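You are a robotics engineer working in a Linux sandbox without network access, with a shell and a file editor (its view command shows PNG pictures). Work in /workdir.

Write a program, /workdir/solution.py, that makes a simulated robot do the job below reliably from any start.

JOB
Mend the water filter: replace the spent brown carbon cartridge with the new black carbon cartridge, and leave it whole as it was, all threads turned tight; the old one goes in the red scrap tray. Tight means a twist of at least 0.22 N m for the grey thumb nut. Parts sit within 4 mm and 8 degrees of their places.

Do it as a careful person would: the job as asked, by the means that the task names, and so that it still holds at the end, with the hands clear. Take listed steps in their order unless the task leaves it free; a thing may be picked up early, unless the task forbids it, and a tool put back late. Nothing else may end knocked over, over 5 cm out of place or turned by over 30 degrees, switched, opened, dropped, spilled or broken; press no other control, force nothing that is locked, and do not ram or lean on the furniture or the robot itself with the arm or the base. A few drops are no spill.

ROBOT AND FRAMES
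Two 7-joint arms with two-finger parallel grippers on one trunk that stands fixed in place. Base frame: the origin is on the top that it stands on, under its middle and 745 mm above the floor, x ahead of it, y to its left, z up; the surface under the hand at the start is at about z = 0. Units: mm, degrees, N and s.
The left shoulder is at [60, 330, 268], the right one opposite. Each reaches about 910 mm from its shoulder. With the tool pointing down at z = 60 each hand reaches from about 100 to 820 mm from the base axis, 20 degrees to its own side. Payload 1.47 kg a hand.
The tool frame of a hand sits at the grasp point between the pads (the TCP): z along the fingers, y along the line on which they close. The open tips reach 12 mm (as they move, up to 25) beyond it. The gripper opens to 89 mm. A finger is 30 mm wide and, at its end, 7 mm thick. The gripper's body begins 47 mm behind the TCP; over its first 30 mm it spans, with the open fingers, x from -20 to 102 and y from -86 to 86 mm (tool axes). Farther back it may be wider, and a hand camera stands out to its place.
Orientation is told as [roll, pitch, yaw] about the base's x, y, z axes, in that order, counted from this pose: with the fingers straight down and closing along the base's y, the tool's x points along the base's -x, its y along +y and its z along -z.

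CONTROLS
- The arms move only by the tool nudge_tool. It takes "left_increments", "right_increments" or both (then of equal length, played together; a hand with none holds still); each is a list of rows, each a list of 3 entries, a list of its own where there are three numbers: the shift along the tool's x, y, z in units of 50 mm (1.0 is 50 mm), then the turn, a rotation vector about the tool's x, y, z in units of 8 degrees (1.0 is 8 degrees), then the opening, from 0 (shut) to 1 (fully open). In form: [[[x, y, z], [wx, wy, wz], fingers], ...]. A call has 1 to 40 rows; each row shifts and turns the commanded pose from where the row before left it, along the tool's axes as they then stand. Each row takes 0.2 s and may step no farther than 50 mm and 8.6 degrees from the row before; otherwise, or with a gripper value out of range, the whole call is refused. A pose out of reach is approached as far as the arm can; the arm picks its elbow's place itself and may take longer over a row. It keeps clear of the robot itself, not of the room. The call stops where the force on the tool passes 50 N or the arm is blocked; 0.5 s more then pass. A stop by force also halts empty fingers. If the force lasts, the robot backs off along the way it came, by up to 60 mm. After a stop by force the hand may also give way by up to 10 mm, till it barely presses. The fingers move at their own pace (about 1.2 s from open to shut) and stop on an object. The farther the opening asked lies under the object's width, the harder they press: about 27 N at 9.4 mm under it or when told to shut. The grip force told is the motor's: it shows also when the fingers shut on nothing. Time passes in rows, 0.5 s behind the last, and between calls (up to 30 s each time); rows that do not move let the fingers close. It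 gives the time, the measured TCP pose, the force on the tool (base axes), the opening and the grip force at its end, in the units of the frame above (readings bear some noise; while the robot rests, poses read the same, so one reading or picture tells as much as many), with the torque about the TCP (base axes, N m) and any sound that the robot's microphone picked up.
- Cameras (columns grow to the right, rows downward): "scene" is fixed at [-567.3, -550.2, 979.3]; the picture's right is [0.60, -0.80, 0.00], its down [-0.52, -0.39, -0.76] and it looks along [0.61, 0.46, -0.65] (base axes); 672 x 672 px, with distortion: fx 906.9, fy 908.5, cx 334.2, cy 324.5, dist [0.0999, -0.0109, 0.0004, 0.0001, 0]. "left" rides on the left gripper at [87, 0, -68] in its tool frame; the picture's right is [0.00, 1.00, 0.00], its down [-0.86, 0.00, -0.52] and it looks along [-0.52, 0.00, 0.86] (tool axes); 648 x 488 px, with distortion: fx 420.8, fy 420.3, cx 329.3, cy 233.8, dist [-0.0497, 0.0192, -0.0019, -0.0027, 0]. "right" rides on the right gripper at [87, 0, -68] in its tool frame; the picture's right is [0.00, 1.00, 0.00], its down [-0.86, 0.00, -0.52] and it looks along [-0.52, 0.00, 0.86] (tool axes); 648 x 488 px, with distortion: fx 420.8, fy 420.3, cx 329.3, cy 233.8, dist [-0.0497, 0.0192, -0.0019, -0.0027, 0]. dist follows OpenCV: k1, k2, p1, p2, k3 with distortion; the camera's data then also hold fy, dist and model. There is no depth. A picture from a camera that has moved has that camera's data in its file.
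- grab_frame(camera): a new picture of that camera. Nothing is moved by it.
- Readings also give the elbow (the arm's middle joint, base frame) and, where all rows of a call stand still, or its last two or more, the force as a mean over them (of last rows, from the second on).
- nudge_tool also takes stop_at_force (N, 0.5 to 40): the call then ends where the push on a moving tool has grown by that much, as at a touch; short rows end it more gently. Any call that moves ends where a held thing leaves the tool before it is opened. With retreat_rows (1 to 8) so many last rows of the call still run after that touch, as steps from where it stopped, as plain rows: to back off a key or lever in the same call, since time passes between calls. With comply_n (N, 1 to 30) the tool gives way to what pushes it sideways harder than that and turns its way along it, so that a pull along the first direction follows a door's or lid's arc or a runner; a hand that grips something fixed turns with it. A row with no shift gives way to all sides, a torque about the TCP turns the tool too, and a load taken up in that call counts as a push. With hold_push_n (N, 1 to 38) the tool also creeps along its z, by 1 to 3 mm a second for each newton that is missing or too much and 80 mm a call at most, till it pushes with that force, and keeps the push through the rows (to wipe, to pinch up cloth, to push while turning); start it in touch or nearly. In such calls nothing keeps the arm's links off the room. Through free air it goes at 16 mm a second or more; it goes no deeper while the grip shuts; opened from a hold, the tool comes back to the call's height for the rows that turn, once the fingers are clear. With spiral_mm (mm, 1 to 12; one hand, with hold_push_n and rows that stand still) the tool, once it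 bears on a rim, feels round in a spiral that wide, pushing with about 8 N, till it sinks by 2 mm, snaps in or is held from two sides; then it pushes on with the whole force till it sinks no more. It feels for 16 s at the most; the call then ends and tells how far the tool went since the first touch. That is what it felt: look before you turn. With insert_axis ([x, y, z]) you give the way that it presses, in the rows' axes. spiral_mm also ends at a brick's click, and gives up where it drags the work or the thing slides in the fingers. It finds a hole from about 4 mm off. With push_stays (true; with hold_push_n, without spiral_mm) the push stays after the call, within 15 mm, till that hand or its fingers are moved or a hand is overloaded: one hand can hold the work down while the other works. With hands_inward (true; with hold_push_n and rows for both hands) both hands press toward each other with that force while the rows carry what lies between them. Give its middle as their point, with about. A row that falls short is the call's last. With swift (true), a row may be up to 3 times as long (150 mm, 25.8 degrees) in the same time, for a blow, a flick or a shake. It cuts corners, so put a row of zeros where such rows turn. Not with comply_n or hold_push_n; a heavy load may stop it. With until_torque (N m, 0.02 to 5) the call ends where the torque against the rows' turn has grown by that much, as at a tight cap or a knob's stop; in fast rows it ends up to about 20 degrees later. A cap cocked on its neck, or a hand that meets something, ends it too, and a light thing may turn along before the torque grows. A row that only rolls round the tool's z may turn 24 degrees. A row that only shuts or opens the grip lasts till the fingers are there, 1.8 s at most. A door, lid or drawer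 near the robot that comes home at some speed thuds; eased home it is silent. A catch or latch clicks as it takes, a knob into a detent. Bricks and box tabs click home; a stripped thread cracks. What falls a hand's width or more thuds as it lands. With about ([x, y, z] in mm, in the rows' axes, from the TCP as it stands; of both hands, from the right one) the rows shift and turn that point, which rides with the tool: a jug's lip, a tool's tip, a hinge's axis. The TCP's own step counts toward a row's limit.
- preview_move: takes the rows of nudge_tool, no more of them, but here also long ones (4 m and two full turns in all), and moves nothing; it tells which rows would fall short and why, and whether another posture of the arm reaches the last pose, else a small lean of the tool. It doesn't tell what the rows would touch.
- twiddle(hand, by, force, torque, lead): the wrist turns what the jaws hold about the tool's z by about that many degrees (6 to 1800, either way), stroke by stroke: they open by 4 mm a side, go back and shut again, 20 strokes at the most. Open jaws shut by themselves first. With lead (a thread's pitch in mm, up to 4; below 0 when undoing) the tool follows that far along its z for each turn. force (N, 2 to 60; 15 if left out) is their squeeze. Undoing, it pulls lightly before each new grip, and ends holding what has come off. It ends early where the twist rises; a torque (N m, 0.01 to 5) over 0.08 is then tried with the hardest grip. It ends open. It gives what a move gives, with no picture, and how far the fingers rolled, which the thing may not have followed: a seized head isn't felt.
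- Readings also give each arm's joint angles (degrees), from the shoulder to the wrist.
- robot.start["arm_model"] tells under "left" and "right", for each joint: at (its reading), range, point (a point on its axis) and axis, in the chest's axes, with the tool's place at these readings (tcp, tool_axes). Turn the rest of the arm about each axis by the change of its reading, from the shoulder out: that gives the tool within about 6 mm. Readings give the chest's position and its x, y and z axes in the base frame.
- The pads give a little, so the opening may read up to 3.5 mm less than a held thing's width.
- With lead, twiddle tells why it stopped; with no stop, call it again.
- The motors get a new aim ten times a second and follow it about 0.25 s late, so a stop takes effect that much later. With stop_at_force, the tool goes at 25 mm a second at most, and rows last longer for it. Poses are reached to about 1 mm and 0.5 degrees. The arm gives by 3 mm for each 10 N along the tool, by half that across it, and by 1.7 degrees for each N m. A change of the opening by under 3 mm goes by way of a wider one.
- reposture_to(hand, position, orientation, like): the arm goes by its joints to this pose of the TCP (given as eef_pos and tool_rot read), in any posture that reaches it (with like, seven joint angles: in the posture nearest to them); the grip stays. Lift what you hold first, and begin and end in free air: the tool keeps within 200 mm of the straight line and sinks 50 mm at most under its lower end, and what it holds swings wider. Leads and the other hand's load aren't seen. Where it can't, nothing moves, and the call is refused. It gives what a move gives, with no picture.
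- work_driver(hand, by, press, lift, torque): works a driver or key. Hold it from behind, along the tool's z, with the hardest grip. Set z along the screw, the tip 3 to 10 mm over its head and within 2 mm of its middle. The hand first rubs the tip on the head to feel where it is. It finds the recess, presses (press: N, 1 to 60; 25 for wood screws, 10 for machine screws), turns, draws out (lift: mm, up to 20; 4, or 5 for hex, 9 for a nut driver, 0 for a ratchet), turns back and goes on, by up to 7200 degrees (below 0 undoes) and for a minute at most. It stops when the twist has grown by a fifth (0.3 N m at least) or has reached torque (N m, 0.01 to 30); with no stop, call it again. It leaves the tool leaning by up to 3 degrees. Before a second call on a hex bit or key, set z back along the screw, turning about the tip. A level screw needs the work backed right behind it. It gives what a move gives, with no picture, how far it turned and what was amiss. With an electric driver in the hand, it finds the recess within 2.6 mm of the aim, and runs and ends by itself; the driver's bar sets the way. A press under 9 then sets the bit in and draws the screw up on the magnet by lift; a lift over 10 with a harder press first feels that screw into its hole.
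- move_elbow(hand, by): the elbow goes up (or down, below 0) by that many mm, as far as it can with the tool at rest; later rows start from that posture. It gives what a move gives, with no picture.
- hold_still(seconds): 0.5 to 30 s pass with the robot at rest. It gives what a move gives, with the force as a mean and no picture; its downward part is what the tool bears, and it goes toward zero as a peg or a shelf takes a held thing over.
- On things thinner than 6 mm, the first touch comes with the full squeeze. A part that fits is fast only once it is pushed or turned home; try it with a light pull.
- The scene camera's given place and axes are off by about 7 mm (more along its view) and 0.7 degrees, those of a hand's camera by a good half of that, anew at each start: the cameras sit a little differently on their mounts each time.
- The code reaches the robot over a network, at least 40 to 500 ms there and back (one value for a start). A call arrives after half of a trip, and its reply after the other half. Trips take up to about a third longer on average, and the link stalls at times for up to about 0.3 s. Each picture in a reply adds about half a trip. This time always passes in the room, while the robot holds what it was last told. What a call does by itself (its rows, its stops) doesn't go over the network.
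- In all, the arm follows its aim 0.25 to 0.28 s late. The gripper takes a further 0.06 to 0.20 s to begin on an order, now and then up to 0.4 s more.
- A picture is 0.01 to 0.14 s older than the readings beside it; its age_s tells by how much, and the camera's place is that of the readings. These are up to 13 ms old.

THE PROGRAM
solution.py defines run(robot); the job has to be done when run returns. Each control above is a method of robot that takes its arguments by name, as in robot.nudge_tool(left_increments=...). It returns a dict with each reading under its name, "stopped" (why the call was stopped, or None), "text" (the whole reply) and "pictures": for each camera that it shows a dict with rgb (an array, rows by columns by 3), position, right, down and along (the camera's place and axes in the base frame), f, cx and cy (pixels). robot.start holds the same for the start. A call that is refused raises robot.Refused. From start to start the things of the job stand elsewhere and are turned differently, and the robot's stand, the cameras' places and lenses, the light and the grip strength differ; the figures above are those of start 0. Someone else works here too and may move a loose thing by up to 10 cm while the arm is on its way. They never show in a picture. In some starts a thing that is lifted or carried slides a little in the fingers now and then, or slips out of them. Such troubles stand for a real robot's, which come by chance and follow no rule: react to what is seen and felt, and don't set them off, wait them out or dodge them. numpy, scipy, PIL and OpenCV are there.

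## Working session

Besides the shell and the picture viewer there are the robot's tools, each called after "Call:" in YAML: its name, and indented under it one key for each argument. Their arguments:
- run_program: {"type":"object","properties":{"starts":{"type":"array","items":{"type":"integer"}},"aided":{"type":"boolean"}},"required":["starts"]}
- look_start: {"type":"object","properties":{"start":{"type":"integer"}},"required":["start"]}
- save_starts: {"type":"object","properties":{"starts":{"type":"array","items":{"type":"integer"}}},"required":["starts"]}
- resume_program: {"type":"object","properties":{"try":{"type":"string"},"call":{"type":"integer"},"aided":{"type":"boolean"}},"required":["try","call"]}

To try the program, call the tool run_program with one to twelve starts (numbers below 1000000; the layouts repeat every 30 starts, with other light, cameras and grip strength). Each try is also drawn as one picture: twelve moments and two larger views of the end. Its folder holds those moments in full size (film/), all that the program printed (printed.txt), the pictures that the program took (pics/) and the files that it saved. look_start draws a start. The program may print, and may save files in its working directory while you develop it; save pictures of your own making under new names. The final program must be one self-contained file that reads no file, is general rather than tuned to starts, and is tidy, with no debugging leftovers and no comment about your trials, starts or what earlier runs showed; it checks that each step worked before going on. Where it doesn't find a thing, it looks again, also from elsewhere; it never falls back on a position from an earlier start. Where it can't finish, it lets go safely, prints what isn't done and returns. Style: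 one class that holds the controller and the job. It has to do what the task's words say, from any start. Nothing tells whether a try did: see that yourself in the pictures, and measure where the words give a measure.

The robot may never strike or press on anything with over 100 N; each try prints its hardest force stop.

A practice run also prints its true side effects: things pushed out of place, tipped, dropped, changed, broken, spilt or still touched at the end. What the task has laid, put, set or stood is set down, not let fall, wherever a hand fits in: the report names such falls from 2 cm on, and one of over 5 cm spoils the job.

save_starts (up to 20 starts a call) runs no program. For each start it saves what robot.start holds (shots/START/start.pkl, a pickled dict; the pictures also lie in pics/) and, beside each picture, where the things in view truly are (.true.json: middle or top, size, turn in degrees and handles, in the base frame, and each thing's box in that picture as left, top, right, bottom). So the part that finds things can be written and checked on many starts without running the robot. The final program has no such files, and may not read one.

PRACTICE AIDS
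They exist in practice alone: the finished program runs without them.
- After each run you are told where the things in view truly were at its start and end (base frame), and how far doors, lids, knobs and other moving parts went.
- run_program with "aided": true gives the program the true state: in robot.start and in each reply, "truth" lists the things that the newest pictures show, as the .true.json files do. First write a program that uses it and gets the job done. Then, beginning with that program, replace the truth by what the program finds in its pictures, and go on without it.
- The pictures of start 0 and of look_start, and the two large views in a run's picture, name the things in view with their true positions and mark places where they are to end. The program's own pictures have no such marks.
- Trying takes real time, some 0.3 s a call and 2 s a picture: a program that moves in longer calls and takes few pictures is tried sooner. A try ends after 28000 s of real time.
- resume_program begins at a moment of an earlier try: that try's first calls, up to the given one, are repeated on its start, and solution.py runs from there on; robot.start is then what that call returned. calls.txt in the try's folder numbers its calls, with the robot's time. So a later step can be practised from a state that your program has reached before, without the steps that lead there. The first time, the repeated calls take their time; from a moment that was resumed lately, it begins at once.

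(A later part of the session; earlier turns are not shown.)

View /workdir/view/scenes0.png

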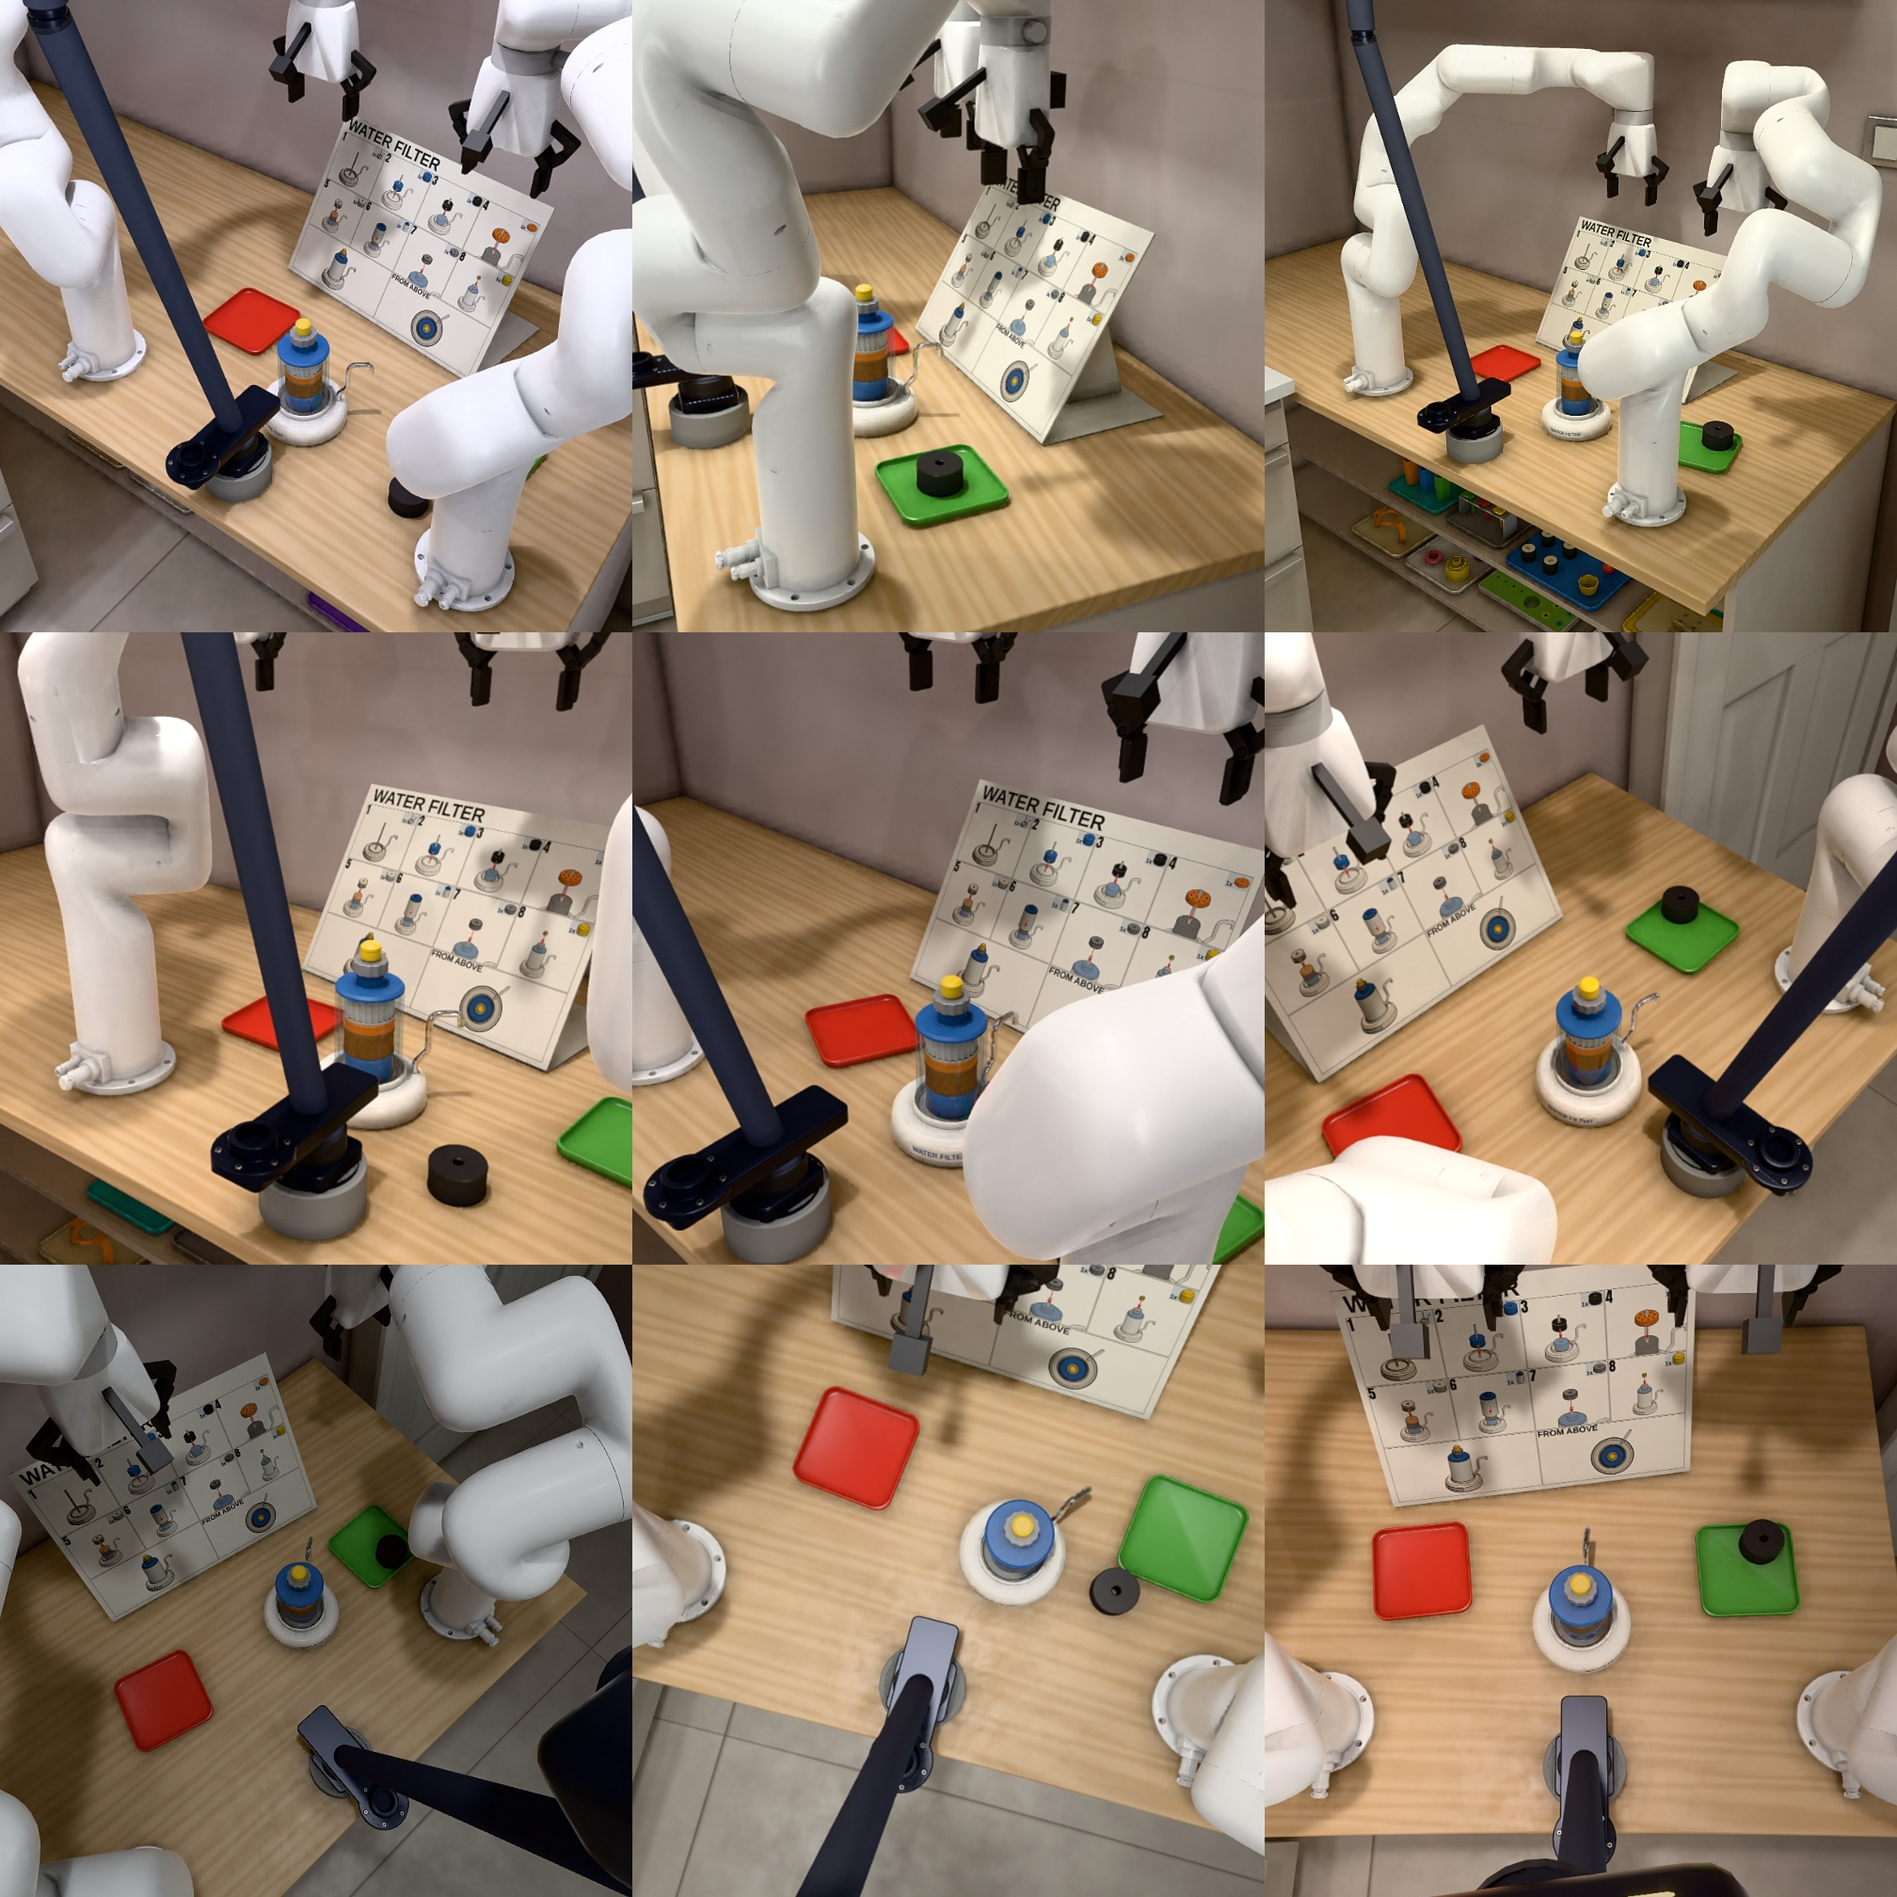

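```bash
cd /workdir; python3 -c "
import json,pickle
for s in range(30):
    T={}
    for c in ['scene','left','right']:
        for t in json.load(open(f'shots/{s}/pics/000_{c}.true.json'))['things']:
            T[t['name']]=t
    def g(n):
        t=T.get(n)
        if not t: return '-'
        c=t.get('centre',t.get('top'))
        return '%d,%d,%d/%d'%(c[0],c[1],c[2],t['yaw'])
    def z(n):
        t=T.get(n)
        return '-' if not t else '%d'%t['foot_top_z'][0]
    print(s,'F',g('yellow end cap'),'new',g('new black carbon cartridge'),'G',g('green tray'),'R',g('purifier scrap'),'L',g('water filter leaflet'),'|',*[z(n) for n in ['blue mineral cartridge','spent brown carbon cartridge','orange spacer disc','white pleated cartridge']], set(T)-{'yellow end cap','new black carbon cartridge','green tray','purifier scrap','water filter leaflet','blue mineral cartridge','spent brown carbon cartridge','orange spacer disc','white pleated cartridge','red scrap tray','water filter base','clear filter housing','grey thumb nut'} or '')
"
```

```text
0 F 146,-8,180/-108 new 103,-221,15/-158 G 247,-269,6/-96 R 261,190,4/-90 L 478,9,133/-99 | 32 62 92 104 
1 F 205,-39,180/-78 new 232,-242,19/91 G 232,-242,6/-89 R - L 469,9,133/-87 | 32 62 92 104 
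2 F 180,-87,180/-70 new 284,-329,19/143 G 250,-311,6/-77 R 265,188,4/-92 L 478,-5,133/-94 | 32 62 92 104 
3 F 179,56,180/-108 new 98,-97,15/-18 G - R - L 474,107,133/-99 | 32 62 92 104 
4 F 208,-31,180/-59 new 162,-240,15/-163 G 262,-268,6/-101 R 265,175,4/-116 L 498,16,133/-90 | 32 62 92 104 
5 F 166,22,180/-157 new 283,-292,19/-30 G 252,-262,6/-88 R 274,239,4/-101 L 495,50,133/-90 | 32 62 92 104 
6 F 228,-116,180/-106 new 205,-312,19/147 G 238,-302,6/-89 R 265,148,4/-103 L 495,-86,133/-99 | 32 62 92 - 
7 F 183,-64,180/-95 new 167,-194,15/8 G 252,-260,6/-98 R 265,156,4/-97 L 499,15,133/-94 | 32 - - - 
8 F 185,4,180/-60 new 296,-239,19/-77 G 261,-219,6/-88 R 261,221,4/-84 L 478,70,133/-83 | 32 62 - - 
9 F 181,72,180/-108 new 210,-76,15/-54 G - R 230,283,4/-100 L 442,80,133/-96 | 32 62 92 104 
10 F 130,35,180/-84 new 164,-138,15/112 G 274,-180,6/-96 R 271,282,4/-86 L 502,33,133/-91 | 32 62 92 104 
11 F 130,-126,180/-79 new 201,-285,19/-86 G 234,-310,6/-92 R 264,150,4/-93 L 492,-18,133/-91 | 32 62 92 - 
12 F 205,-17,180/-116 new 32,-159,15/-152 G - R - L 474,68,133/-98 | 32 62 92 104 
13 F 166,60,180/-125 new 25,-198,15/137 G 224,-144,6/-97 R - L 438,119,133/-84 | 32 62 92 104 
14 F 193,13,180/-153 new 78,-227,15/-164 G 281,-259,6/-80 R 266,205,4/-92 L 465,68,133/-89 | 32 62 92 104 
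15 F 208,-56,180/-126 new 257,-311,19/55 G 257,-311,6/-125 R 265,156,4/-94 L 485,29,133/-100 | 32 62 - - 
16 F 199,-48,180/-86 new 110,-174,15/-96 G 276,-230,6/-96 R 265,222,4/-91 L 475,10,133/-94 | 32 62 92 104 
17 F 160,-43,180/-63 new 48,-216,15/135 G 219,-265,6/-89 R 220,228,4/-92 L 407,21,133/-88 | 32 62 92 104 
18 F 187,-13,180/-53 new 48,-196,15/140 G 228,-217,6/-104 R 214,219,4/-107 L 439,86,133/-92 | 32 62 92 104 
19 F 184,-10,180/-124 new 121,-193,15/151 G 261,-250,6/-90 R 261,190,4/-90 L 469,-10,133/-82 | 32 62 92 104 
20 F 210,-31,180/-104 new 283,-229,19/99 G 262,-236,6/-93 R 270,169,4/-91 L 492,-5,133/-98 | 32 62 92 104 
21 F 185,-43,180/-50 new 207,-243,19/122 G 231,-232,6/-91 R 261,220,4/-104 L 479,-12,133/-91 | 32 62 - - 
22 F 184,-52,180/-52 new 121,-240,15/5 G 263,-245,6/-86 R 266,243,4/-93 L 463,-29,133/-94 | 32 62 92 - 
23 F 204,35,180/-58 new 21,-151,15/174 G 275,-169,6/-82 R 262,233,4/-98 L 492,105,133/-88 | 32 62 92 104 
24 F 200,-139,180/-95 new 27,-143,15/-17 G 213,-314,6/-91 R 222,178,4/-93 L 426,-27,133/-85 | 32 62 92 104 
25 F 21,-159,180/-110 new 196,-195,15/115 G - R 218,103,4/-99 L 428,-67,133/-90 | 32 62 92 104 
26 F 167,26,180/-39 new 27,-199,15/-83 G 220,-194,6/-96 R 211,240,4/-90 L 412,127,133/-85 | 32 62 92 104 
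27 F 219,-24,180/-55 new 289,-206,19/-25 G 278,-233,6/-60 R - L 485,-27,133/-91 | 32 62 92 104 
28 F 183,-46,180/-44 new 213,-219,19/127 G 216,-229,6/-89 R 271,220,4/-99 L 496,-11,133/-101 | 32 62 92 104 
29 F 187,-86,180/-64 new 128,-217,15/4 G - R - L 455,-63,133/-88 | 32 62 92 104 
```

View /workdir/view/scenes1.png

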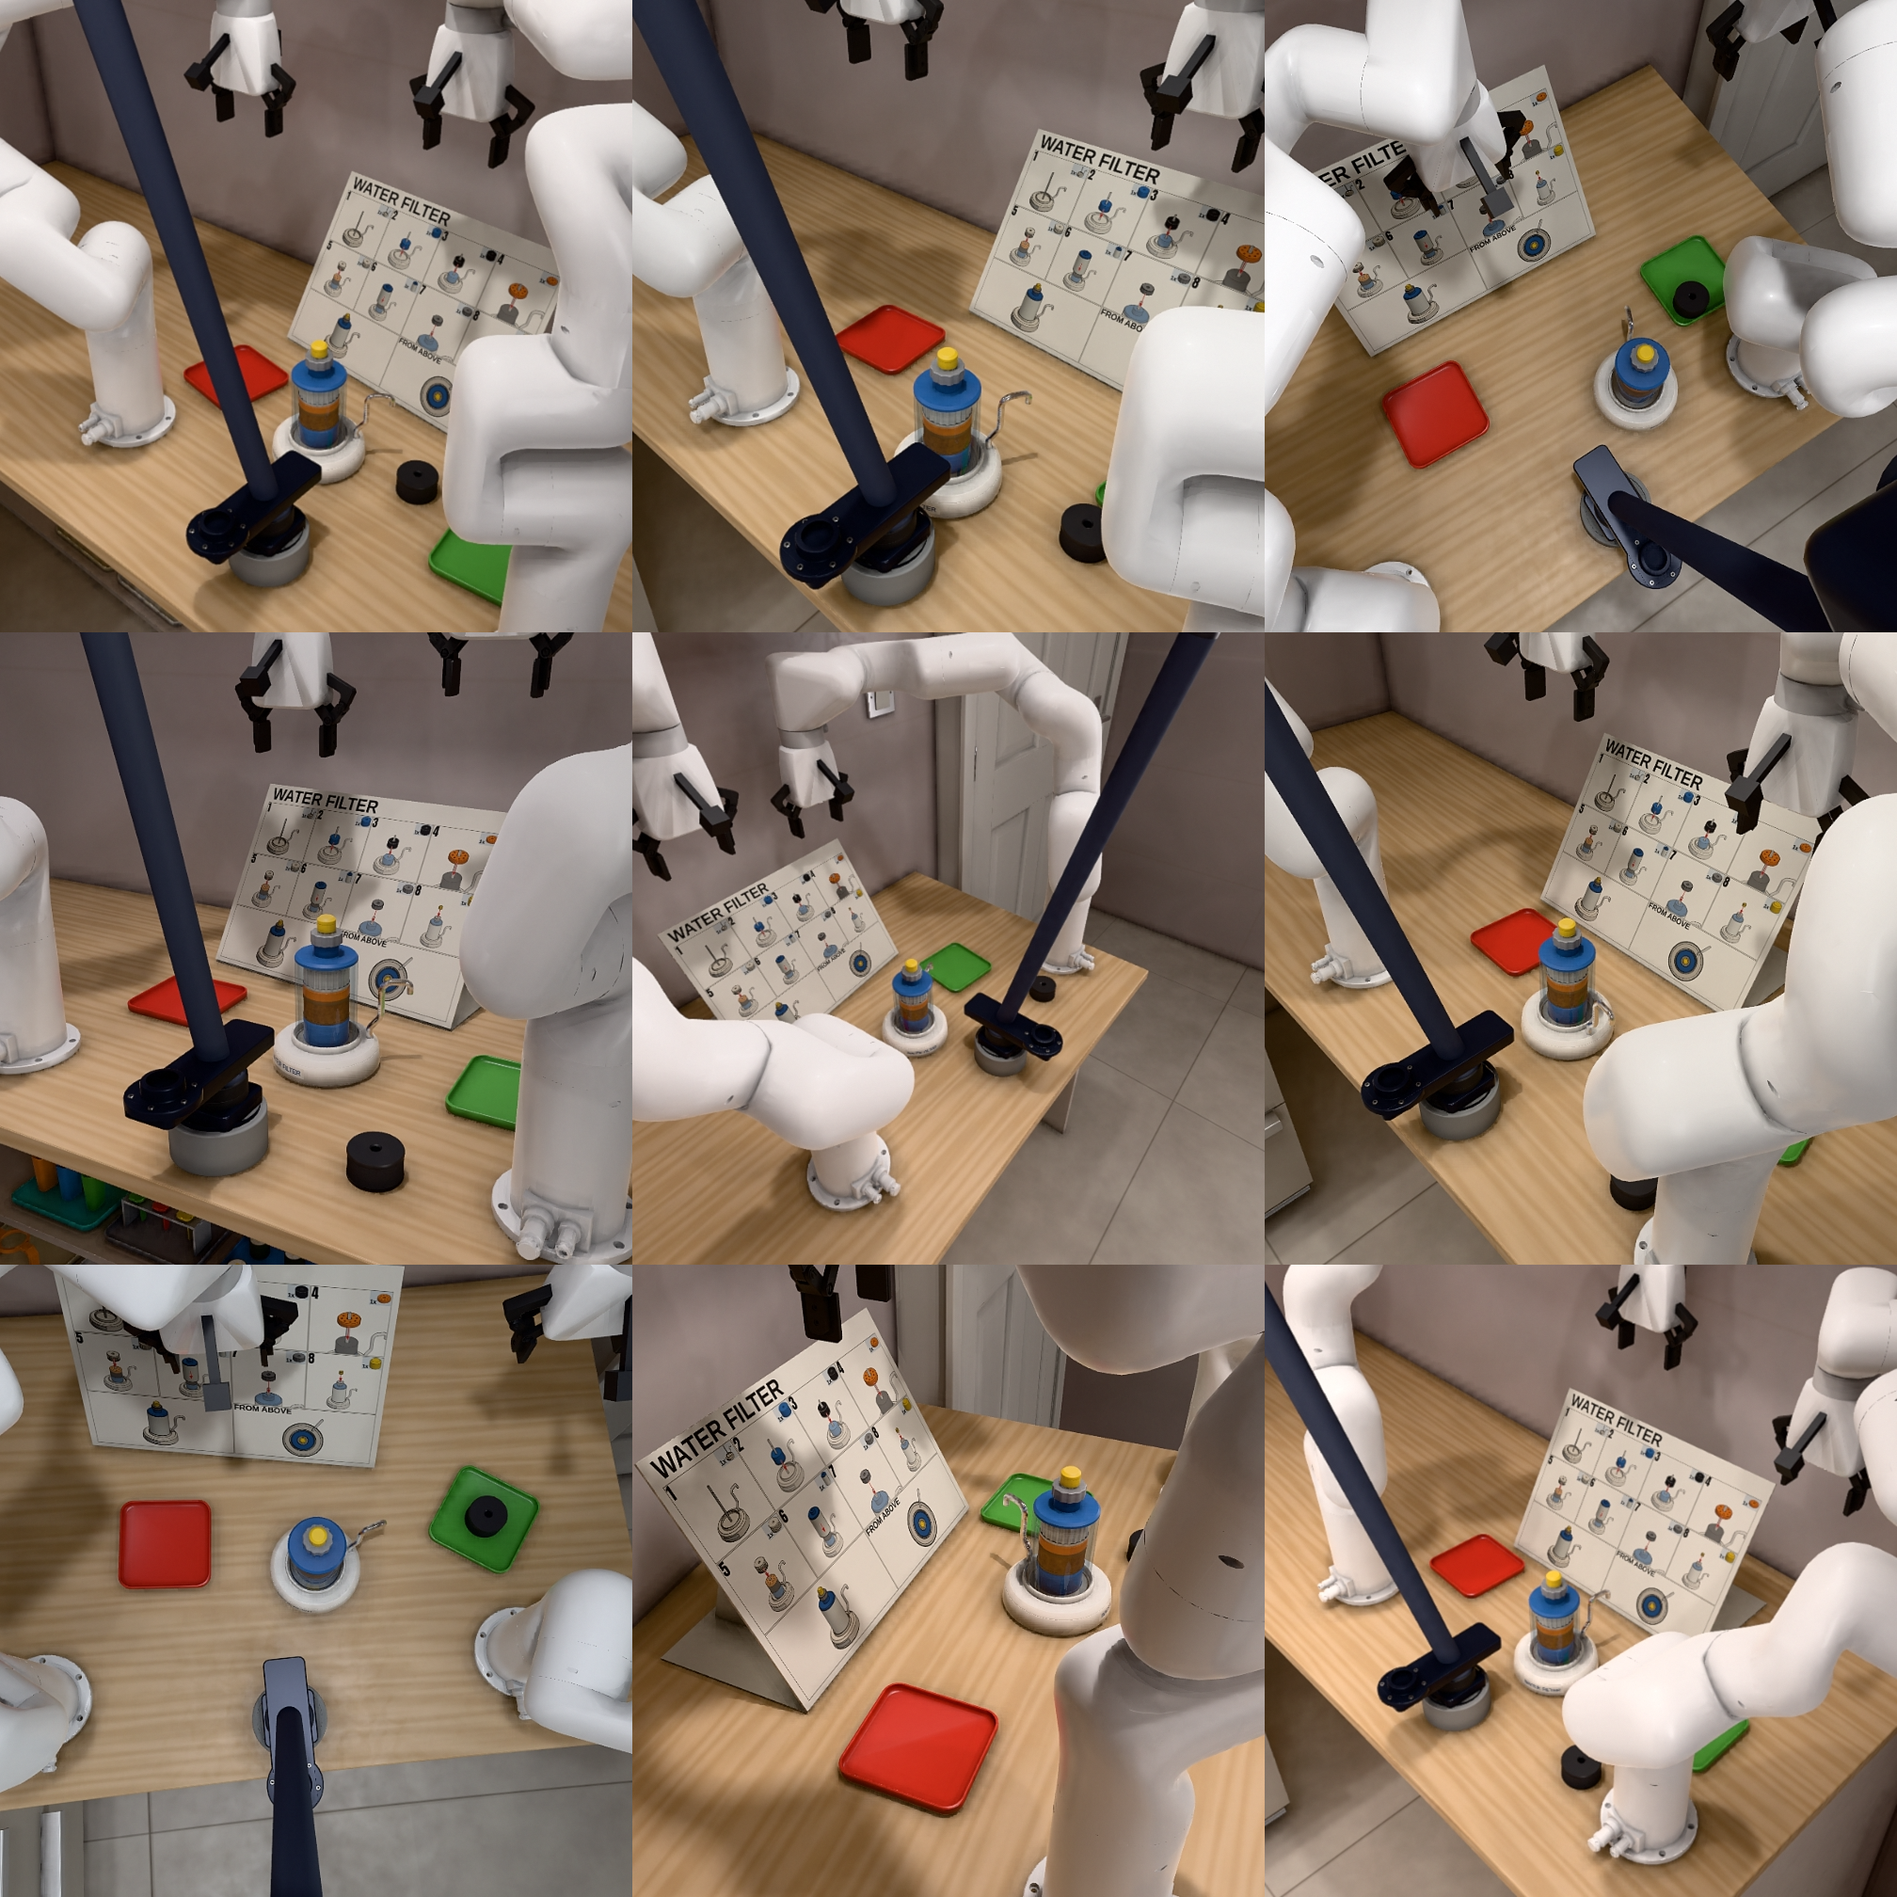

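View /workdir/view/scenes2.png

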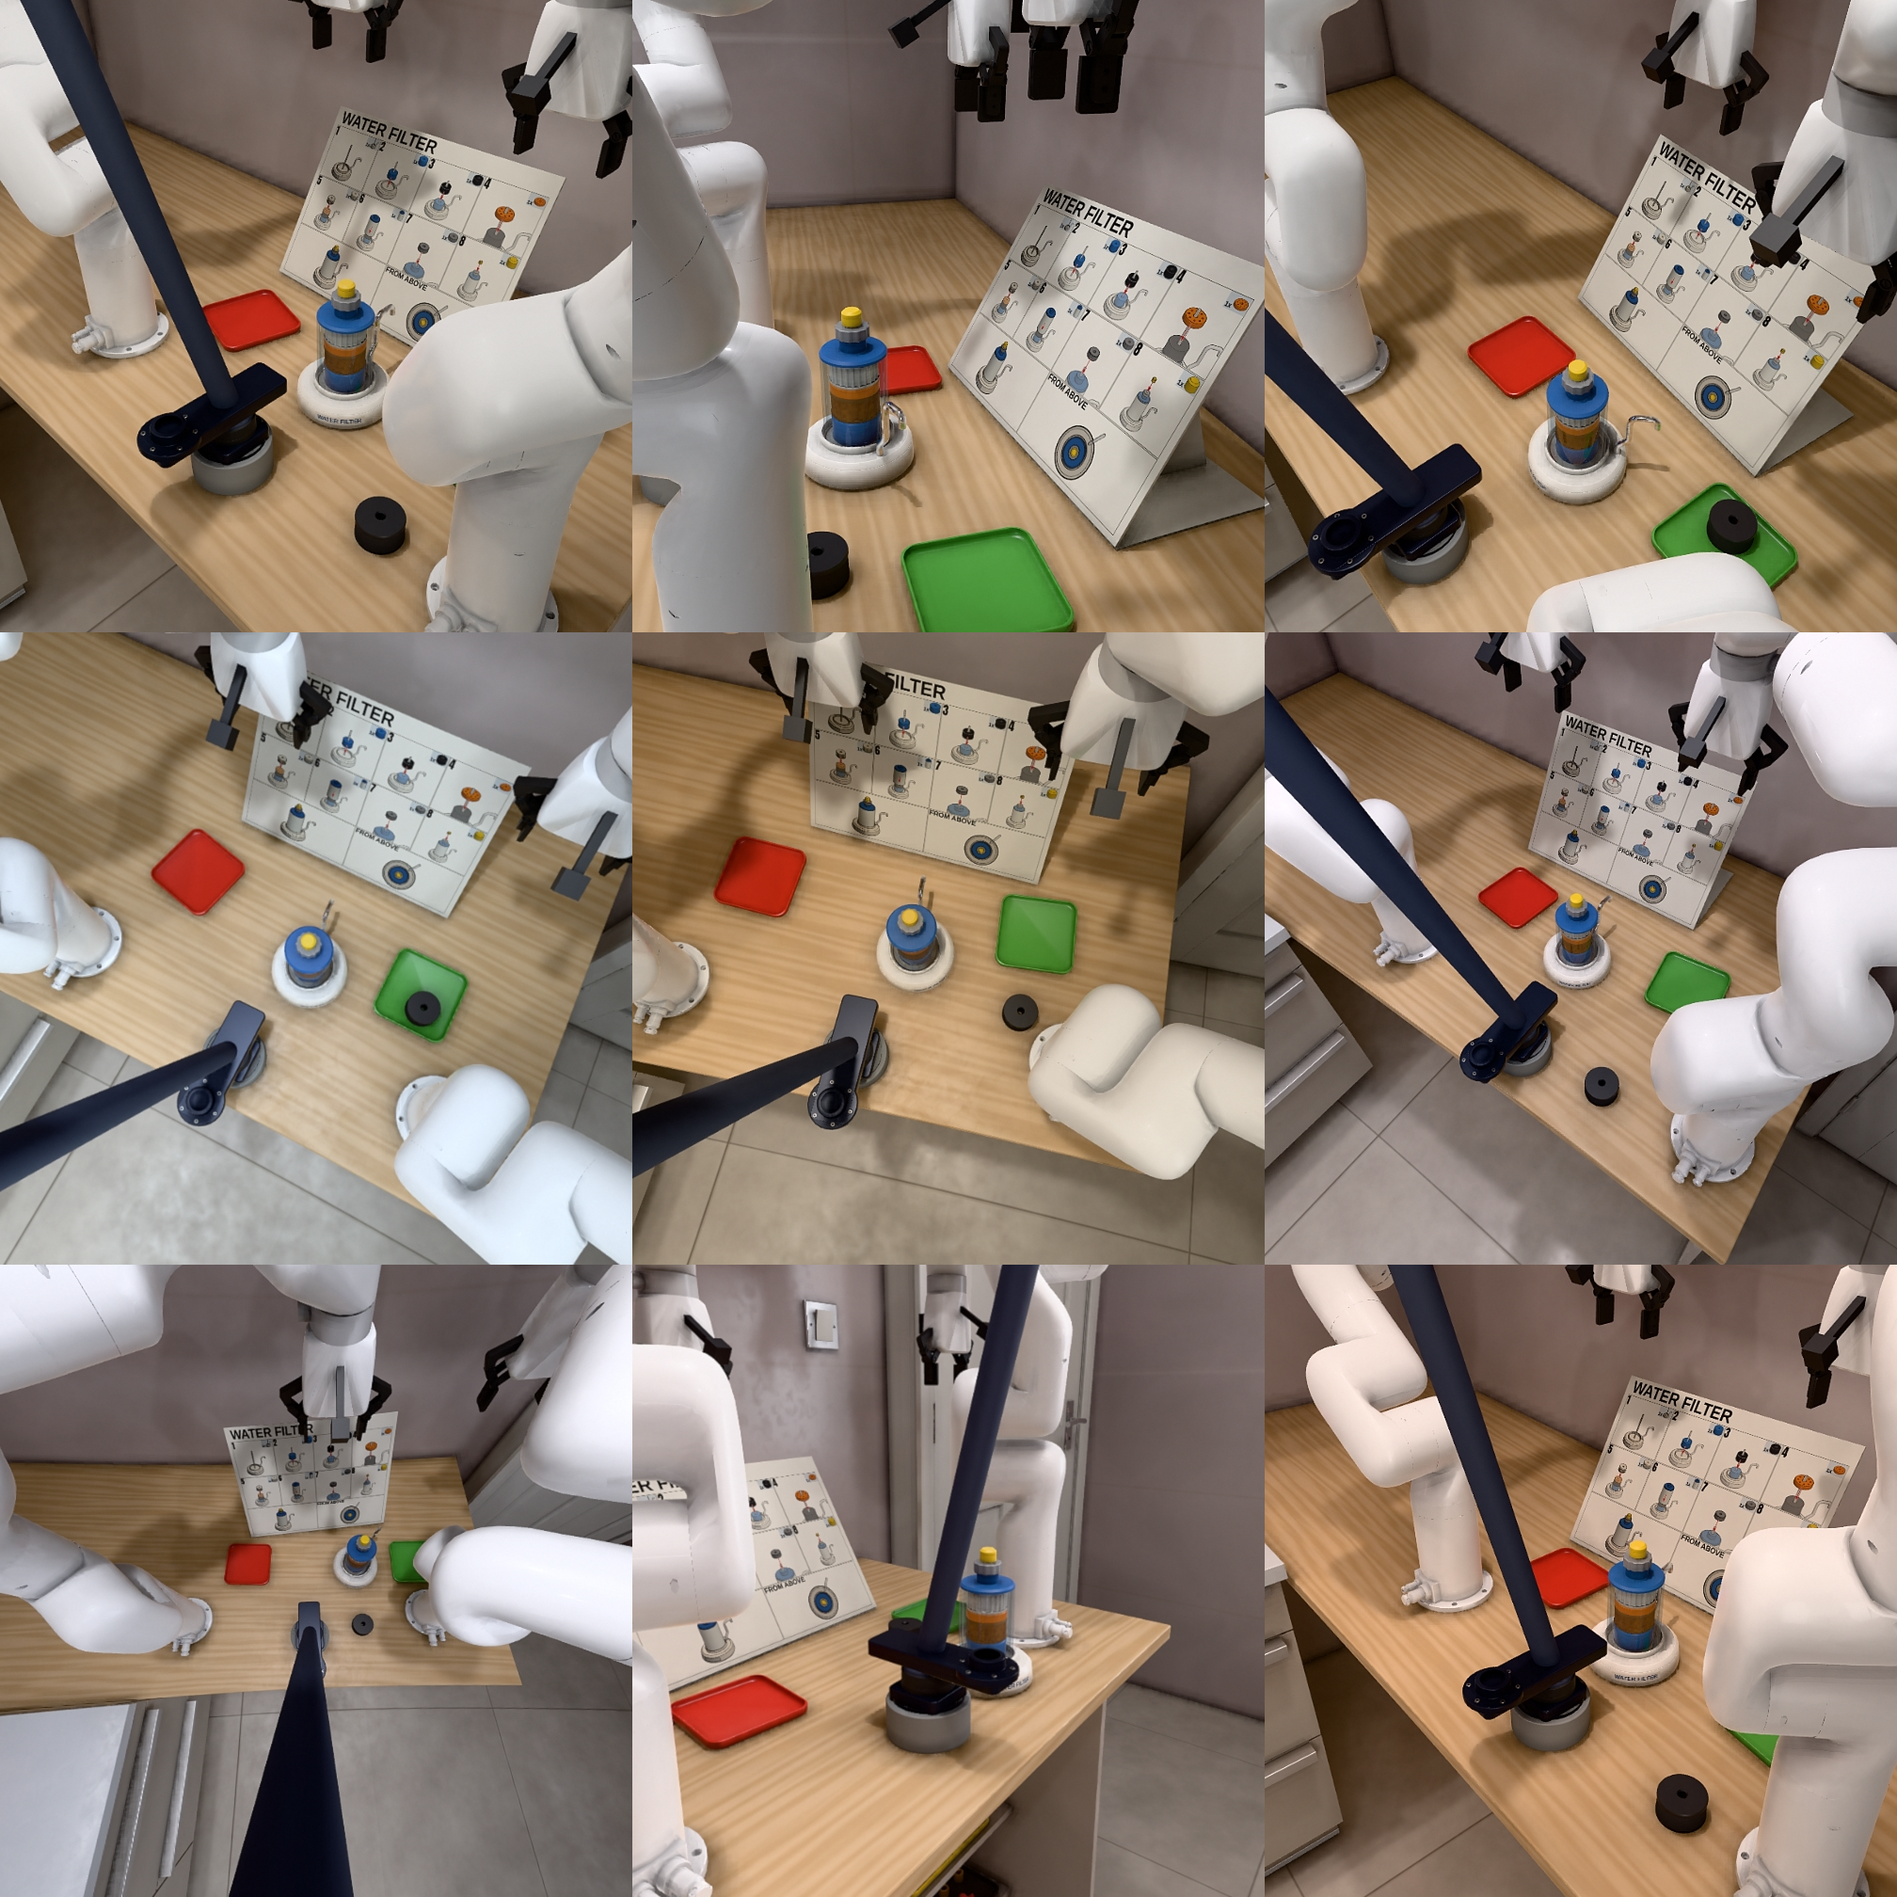

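```bash
cd /workdir; mkdir -p exp; cat > exp/head.py <<'EOF'
import numpy as np, pickle, time
from scipy.spatial.transform import Rotation as Rot
R0=np.diag([-1.,1.,-1.])
def rpy2R(r): return Rot.from_euler('xyz',r,degrees=True).as_matrix()@R0
def R2rpy(R): return Rot.from_matrix(R@R0).as_euler('xyz',degrees=True)
def toolR(az,tilt=0.):
    # az: azimuth of the camera's side; tilt>0 leans the hand toward the camera's side
    return Rot.from_euler('z',az,degrees=True).as_matrix()@Rot.from_euler('y',tilt,degrees=True).as_matrix()@np.diag([1.,-1.,-1.])
class X:
    def __init__(s,robot):
        s.r=robot; s.last=robot.start; s.open={'left':1.,'right':1.}; s.log=[]
    def pose(s,h): return np.array(s.last[h+'_eef_pos']),rpy2R(s.last[h+'_tool_rot'])
    def say(s,h,tag):
        l=s.last
        print(tag,'t=%.1f'%l['clock'],h,l[h+'_eef_pos'],l[h+'_tool_rot'],'F',l[h+'_ft_force'],'T',l[h+'_ft_torque'],'w',l[h+'_gripper_width'],l[h+'_grip_force'],'q',l[h+'_joint angles'],'stop',l['stopped'],list(l.get('pictures',{})))
    def rows(s,h,p,R,step=40.,turn=8.,g=None):
        p0,Ra=s.pose(h); p=np.array(p,float)
        if R is None: R=Ra
        if g is not None: s.open[h]=g
        rv=Rot.from_matrix(Ra.T@R).as_rotvec(degrees=True)
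        n=int(max(1,np.ceil(np.linalg.norm(p-p0)/step),np.ceil(np.linalg.norm(rv)/turn)))
        out=[]
        for i in range(n):
            Ri=Ra@Rot.from_rotvec(rv*i/n,degrees=True).as_matrix()
            out.append([(Ri.T@(p-p0)/n/50).tolist(),(rv/n/8).tolist(),s.open[h]])
        return out
    def go(s,h,p,R=None,step=40.,turn=8.,g=None,tag='go',**kw):
        rows=s.rows(h,p,R,step,turn,g)
        for i in range(0,len(rows),40):
            s.last=s.r.nudge_tool(**{h+'_increments':rows[i:i+40]},**kw)
            if s.last['stopped']: break
        s.say(h,tag); return s.last
    def rel(s,h,d,**kw):
        p,R=s.pose(h); return s.go(h,p+np.array(d),R,**kw)
    def grip(s,h,w,n=1):
        s.open[h]=w/89.
        s.last=s.r.nudge_tool(**{h+'_increments':[[[0,0,0],[0,0,0],s.open[h]]]*n}); s.say(h,'grip')
    def rep(s,h,p,R,like=None):
        kw={} if like is None else {'like':like}
        s.last=s.r.reposture_to(hand=h,position=list(map(float,p)),orientation=R2rpy(R).tolist(),**kw); s.say(h,'rep')
    def pic(s,c):
        s.last=s.r.grab_frame(camera=c); return s.last['pictures'][c]
    def truth(s,name,rep=None):
        for t in (rep or s.last).get('truth',[]):
            if t['name']==name: return t
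EOF
cat > exp/e1.py <<'EOF'
def run(robot):
    x=X(robot)
    print(type(robot.start['truth']), dir(robot))
    F=np.array([205.,-39,0])
    r=x.go('left',[300,300,350],toolR(180))
    print(r['text']); print(r.keys())
    x.go('right',[300,-39,330],toolR(180,-25)); x.pic('right')
    x.go('right',[380,0,280],toolR(180,25)); x.pic('right')
    x.go('right',[205,-39,300],toolR(180,0)); r=x.pic('right'); print(x.last['text'])
    x.go('right',[205,-39,230],toolR(180,0)); x.pic('right')
    x.go('right',[232,-242,230],toolR(135,0)); x.pic('right')
    x.go('right',[232,-242,70],toolR(90,0)); x.pic('right')
    x.go('right',[300,-242,70],toolR(90,0),g=0); x.pic('right'); x.pic('scene')
EOF
cat exp/head.py exp/e1.py > solution.py
```

```text
(no output)
```

Call:
run_program:
  starts: [1]
  aided: true

```text
start 1: the program crashed; ended at 4 s after 3 calls; force stops 0; side effects: none; picture: runs/003_start1/film.png
truly, at the start (base frame, mm): water filter base middle [216.0, -37.0, 91.0], turned -78.0 degrees; blue mineral cartridge middle [205.0, -39.0, 47.0], turned -78.0 degrees; new black carbon cartridge middle [232.0, -242.0, 19.0], turned 91.0 degrees; orange spacer disc middle [205.0, -39.0, 98.0], turned -78.0 degrees; white pleated cartridge middle [205.0, -39.0, 119.0], turned -78.0 degrees; clear filter housing middle [205.0, -39.0, 94.0], turned -78.0 degrees; grey thumb nut middle [205.0, -39.0, 163.0], turned -78.0 degrees; yellow end cap middle [205.0, -39.0, 180.0], turned -78.0 degrees; spent brown carbon cartridge middle [205.0, -39.0, 77.0], turned -78.0 degrees; water filter leaflet middle [469.0, 9.0, 133.0], turned -87.0 degrees; green tray middle [232.0, -242.0, 6.0], turned -89.0 degrees; red scrap tray middle [261.0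, 190.0, 6.0], turned -90.0 degrees
truly, at the end (base frame, mm): water filter base middle [216.0, -37.0, 91.0], turned -78.0 degrees; blue mineral cartridge middle [205.0, -39.0, 47.0], turned -78.0 degrees; new black carbon cartridge middle [232.0, -242.0, 19.0], turned 91.0 degrees; orange spacer disc middle [205.0, -39.0, 98.0], turned -78.0 degrees; white pleated cartridge middle [205.0, -39.0, 119.0], turned -78.0 degrees; clear filter housing middle [205.0, -39.0, 94.0], turned -78.0 degrees; grey thumb nut middle [205.0, -39.0, 163.0], turned -78.0 degrees; yellow end cap middle [205.0, -39.0, 180.0], turned -78.0 degrees; spent brown carbon cartridge middle [205.0, -39.0, 77.0], turned -78.0 degrees; purifier scrap top [261.0, 190.0, 4.0], turned -90.0 degrees; water filter leaflet middle [469.0, 9.0, 133.0], turned -87.0 degrees; red scrap tray middle [261.0, 190.0, 6.0], turned -90.0 degrees; green tray middle [232.0, -242.0, 6.0], turned -89.0 degrees
ule__', '__ne__', '__new__', '__reduce__', '__reduce_ex__', '__repr__', '__setattr__', '__sizeof__', '__static_attributes__', '__str__', '__subclasshook__', '__weakref__', '_answer', '_n', 'start']
go t=2.2 left [299.7, 297.5, 349.3] [-0.1, 0.0, 0.1] F [-0.5, 0.5, 0.4] T [-0.05, 0.0, 0.01] w 88.8 0.1 q [29.1, -47.7, -12.6, 134.2, -9.2, 92.7, -159.8] stop None []
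clock: 2.2
left_eef_pos: [299.7, 297.5, 349.3]
left_tool_rot: [-0.1, 0.0, 0.1]
left_ft_force: [-0.5, 0.5, 0.4]
left_ft_torque: [-0.05, 0.0, 0.01]
left_gripper_width: 88.8
left_grip_force: 0.1
left_joint angles: [29.1, -47.7, -12.6, 134.2, -9.2, 92.7, -159.8]
left_elbow: [-92.3, 432.4, 502.8]
right_eef_pos: [342.5, -189.8, 345.1]
right_tool_rot: [0.0, 0.0, 0.0]
right_ft_force: [0.7, -0.8, 0.6]
right_ft_torque: [-0.03, -0.03, 0.03]
right_gripper_width: 88.9
right_grip_force: 0.0
right_joint angles: [62.1, -36.0, -25.0, 126.1, -14.4, 87.3, -137.9]
right_elbow: [14.9, -457.2, 532.7]
left joints allow a turn about the tool's z of: [110.0, -360.0]
chest position: [-0.1, 0.0, 268.0]
chest axes: [[1.0, 0.0001, 0.0], [-0.0001, 1.0, 0.0], [0.0, 0.0, 1.0]]
dict_keys(['stopped', 'text', 'clock', 'left_eef_pos', 'left_tool_rot', 'left_ft_force', 'left_ft_torque', 'left_gripper_width', 'left_grip_force', 'left_joint angles', 'left_elbow', 'right_eef_pos', 'right_tool_rot', 'right_ft_force', 'right_ft_torque', 'right_gripper_width', 'right_grip_force', 'right_joint angles', 'right_elbow', "left joints allow a turn about the tool's z of", 'chest position', 'chest axes', 'truth', 'pictures'])
go t=3.6 right [300.3, -38.2, 329.1] [-0.3, 24.6, 0.0] F [0.6, 1.3, 0.3] T [0.0, 0.01, -0.02] w 88.9 0.0 q [70.4, -5.4, -28.6, 105.3, 13.6, 98.1, -138.2] stop None []
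Traceback (most recent call last):
  File "solution.py", line 53, in run
    x.go('right',[380,0,280],toolR(180,25)); x.pic('right')
    ~~~~^^^^^^^^^^^^^^^^^^^^^^^^^^^^^^^^^^^
  File "solution.py", line 28, in go
    rows=s.rows(h,p,R,step,turn,g)
  File "solution.py", line 17, in rows
    p0,Ra=s.pose(h); p=np.array(p,float)
          ~~~~~~^^^
  File "solution.py", line 12, in pose
    def pose(s,h): return np.array(s.last[h+'_eef_pos']),rpy2R(s.last[h+'_tool_rot'])
                                   ~~~~~~^^^^^^^^^^^^^^
KeyError: 'right_eef_pos'
```

```bash
cd /workdir; python3 - <<'EOF'
s=open('exp/head.py').read()
s=s.replace("s.last=s.r.grab_frame(camera=c); return s.last['pictures'][c]","s.shot=s.r.grab_frame(camera=c); return s.shot['pictures'][c]")
s=s.replace("(rep or s.last)","(rep or s.shot)").replace("s.last=robot.start;","s.last=s.shot=robot.start;")
open('exp/head.py','w').write(s)
s=open('exp/e1.py').read()
s=s.replace("print(x.last['text'])","print(x.shot['text'], x.shot.keys())").replace("    print(type(robot.start['truth']), dir(robot))\n","").replace("    print(r['text']); print(r.keys())\n","")
open('exp/e1.py','w').write(s)
EOF
cat exp/head.py exp/e1.py > solution.py
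```

```text
(no output)
```

Call:
run_program:
  starts: [1]
  aided: true

```text
start 1: the program ran to its end; ended at 15 s after 16 calls; force stops 0; side effects: none; picture: runs/004_start1/film.png
truly, at the start (base frame, mm): water filter base middle [216.0, -37.0, 91.0], turned -78.0 degrees; blue mineral cartridge middle [205.0, -39.0, 47.0], turned -78.0 degrees; new black carbon cartridge middle [232.0, -242.0, 19.0], turned 91.0 degrees; orange spacer disc middle [205.0, -39.0, 98.0], turned -78.0 degrees; white pleated cartridge middle [205.0, -39.0, 119.0], turned -78.0 degrees; clear filter housing middle [205.0, -39.0, 94.0], turned -78.0 degrees; grey thumb nut middle [205.0, -39.0, 163.0], turned -78.0 degrees; yellow end cap middle [205.0, -39.0, 180.0], turned -78.0 degrees; spent brown carbon cartridge middle [205.0, -39.0, 77.0], turned -78.0 degrees; water filter leaflet middle [469.0, 9.0, 133.0], turned -87.0 degrees; green tray middle [232.0, -242.0, 6.0], turned -89.0 degrees; red scrap tray middle [261.0, 190.0, 6.0], turned -90.0 degrees
truly, at the end (base frame, mm): water filter base middle [216.0, -37.0, 91.0], turned -78.0 degrees; blue mineral cartridge middle [205.0, -39.0, 47.0], turned -78.0 degrees; new black carbon cartridge middle [232.0, -242.0, 19.0], turned 91.0 degrees; orange spacer disc middle [205.0, -39.0, 98.0], turned -78.0 degrees; white pleated cartridge middle [205.0, -39.0, 119.0], turned -78.0 degrees; clear filter housing middle [205.0, -39.0, 94.0], turned -78.0 degrees; grey thumb nut middle [205.0, -39.0, 163.0], turned -78.0 degrees; yellow end cap middle [205.0, -39.0, 180.0], turned -78.0 degrees; spent brown carbon cartridge middle [205.0, -39.0, 77.0], turned -78.0 degrees; green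 tray middle [232.0, -242.0, 6.0], turned -89.0 degrees; water filter leaflet middle [469.0, 9.0, 133.0], turned -87.0 degrees; red scrap tray middle [261.0, 190.0, 6.0], turned -90.0 degrees
go t=2.2 left [299.7, 297.5, 349.3] [-0.1, 0.0, 0.1] F [-0.5, 0.5, 0.4] T [-0.05, 0.0, 0.01] w 88.8 0.1 q [29.1, -47.7, -12.6, 134.2, -9.2, 92.7, -159.8] stop None []
go t=3.6 right [300.3, -38.2, 329.1] [-0.3, 24.6, 0.0] F [0.6, 1.3, 0.3] T [0.0, 0.01, -0.02] w 88.9 0.0 q [70.4, -5.4, -28.6, 105.3, 13.6, 98.1, -138.2] stop None []
go t=5.8 right [379.9, -1.4, 279.5] [0.2, -24.6, -0.3] F [-0.5, -0.2, -0.1] T [0.01, -0.04, 0.01] w 88.9 0.0 q [67.7, -14.8, -12.8, 129.0, -28.9, 54.2, -110.0] stop None []
go t=7.7 right [205.0, -40.0, 300.0] [0.0, -0.3, -0.1] F [-0.1, 0.8, -0.6] T [0.02, -0.01, -0.01] w 88.9 0.0 q [76.8, -31.1, -10.4, 133.3, -5.7, 77.3, -110.8] stop None []
taken dict_keys(['stopped', 'text', 'taken', 'truth', 'pictures'])
go t=9.0 right [204.5, -38.2, 229.5] [-0.1, 0.5, 0.0] F [0.4, 0.7, -0.5] T [0.0, 0.02, 0.0] w 88.9 0.0 q [77.8, -28.9, -12.7, 143.1, -6.2, 65.7, -110.7] stop None []
go t=11.2 right [232.9, -242.3, 231.9] [0.4, -0.1, -44.7] F [-0.4, 1.0, 0.2] T [-0.03, 0.0, -0.03] w 88.9 0.0 q [49.7, -64.8, -16.1, 159.9, -14.6, 83.7, -91.1] stop None []
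go t=13.3 right [230.5, -242.0, 68.3] [-0.3, 0.2, -90.3] F [0.5, 0.2, 0.2] T [0.0, -0.03, 0.02] w 88.9 0.1 q [48.3, -51.1, -34.9, 181.0, -35.0, 50.3, -40.9] stop None []
go t=15.0 right [299.9, -241.9, 71.5] [0.0, -0.4, -89.9] F [0.0, 0.2, -0.1] T [0.0, 0.02, 0.03] w 0.0 12.4 q [54.7, -31.5, -42.1, 169.1, -33.3, 40.5, -46.4] stop None []
```

```bash
cd /workdir; ls -R runs/004_start1 | head -60; cat runs/004_start1/calls.txt | cut -c1-200; cat > mont.py <<'EOF'
import sys,cv2,numpy as np
out=sys.argv[1]; cols=int(sys.argv[2]); sc=float(sys.argv[3]); fs=sys.argv[4:]
ims=[]
for f in fs:
    crop=None
    if '@' in f: f,c=f.split('@'); crop=list(map(int,c.split(',')))
    im=cv2.imread(f)
    if crop: im=im[crop[1]:crop[3],crop[0]:crop[2]]
    im=cv2.resize(im,None,fx=sc,fy=sc,interpolation=cv2.INTER_CUBIC if sc>1 else cv2.INTER_AREA)
    cv2.putText(im,f.split('/')[-1][:-4],(3,12),0,0.4,(255,255,0),1)
    ims.append(im)
H=max(i.shape[0] for i in ims);W=max(i.shape[1] for i in ims)
rows=(len(ims)+cols-1)//cols
M=np.zeros((H*rows,W*cols,3),np.uint8)
for k,i in enumerate(ims): M[k//cols*H:k//cols*H+i.shape[0],k%cols*W:k%cols*W+i.shape[1]]=i
cv2.imwrite(out,M)
EOF
python3 mont.py view/a.png 3 1 $(ls runs/004_start1/pics/*.png | grep -v 000_)
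```

```text
runs/004_start1:
calls.txt
film
film.png
pics
printed.txt
solution.py

runs/004_start1/film:
00_0s.png
01_0s.png
02_6s.png
03_6s.png
04_6s.png
05_11s.png
06_11s.png
07_15s.png
08_15s.png
09_15s.png
10_15s.png
11_15s.png

runs/004_start1/pics:
000_left.json
000_left.png
000_right.json
000_right.png
000_scene.json
000_scene.png
003_right.json
003_right.png
006_right.json
006_right.png
008_right.json
008_right.png
010_right.json
010_right.png
013_right.json
013_right.png
015_right.json
015_right.png
017_right.json
017_right.png
018_scene.json
018_scene.png
1 2.2 s nudge_tool
2 3.6 s nudge_tool
3 3.7 s grab_frame
4 5.8 s nudge_tool
5 6.0 s grab_frame
6 7.7 s nudge_tool
7 7.8 s grab_frame
8 9.0 s nudge_tool
9 9.1 s grab_frame
10 11.2 s nudge_tool
11 11.3 s grab_frame
12 13.3 s nudge_tool
13 13.4 s grab_frame
14 15.0 s nudge_tool
15 15.1 s grab_frame
16 15.3 s grab_frame
```

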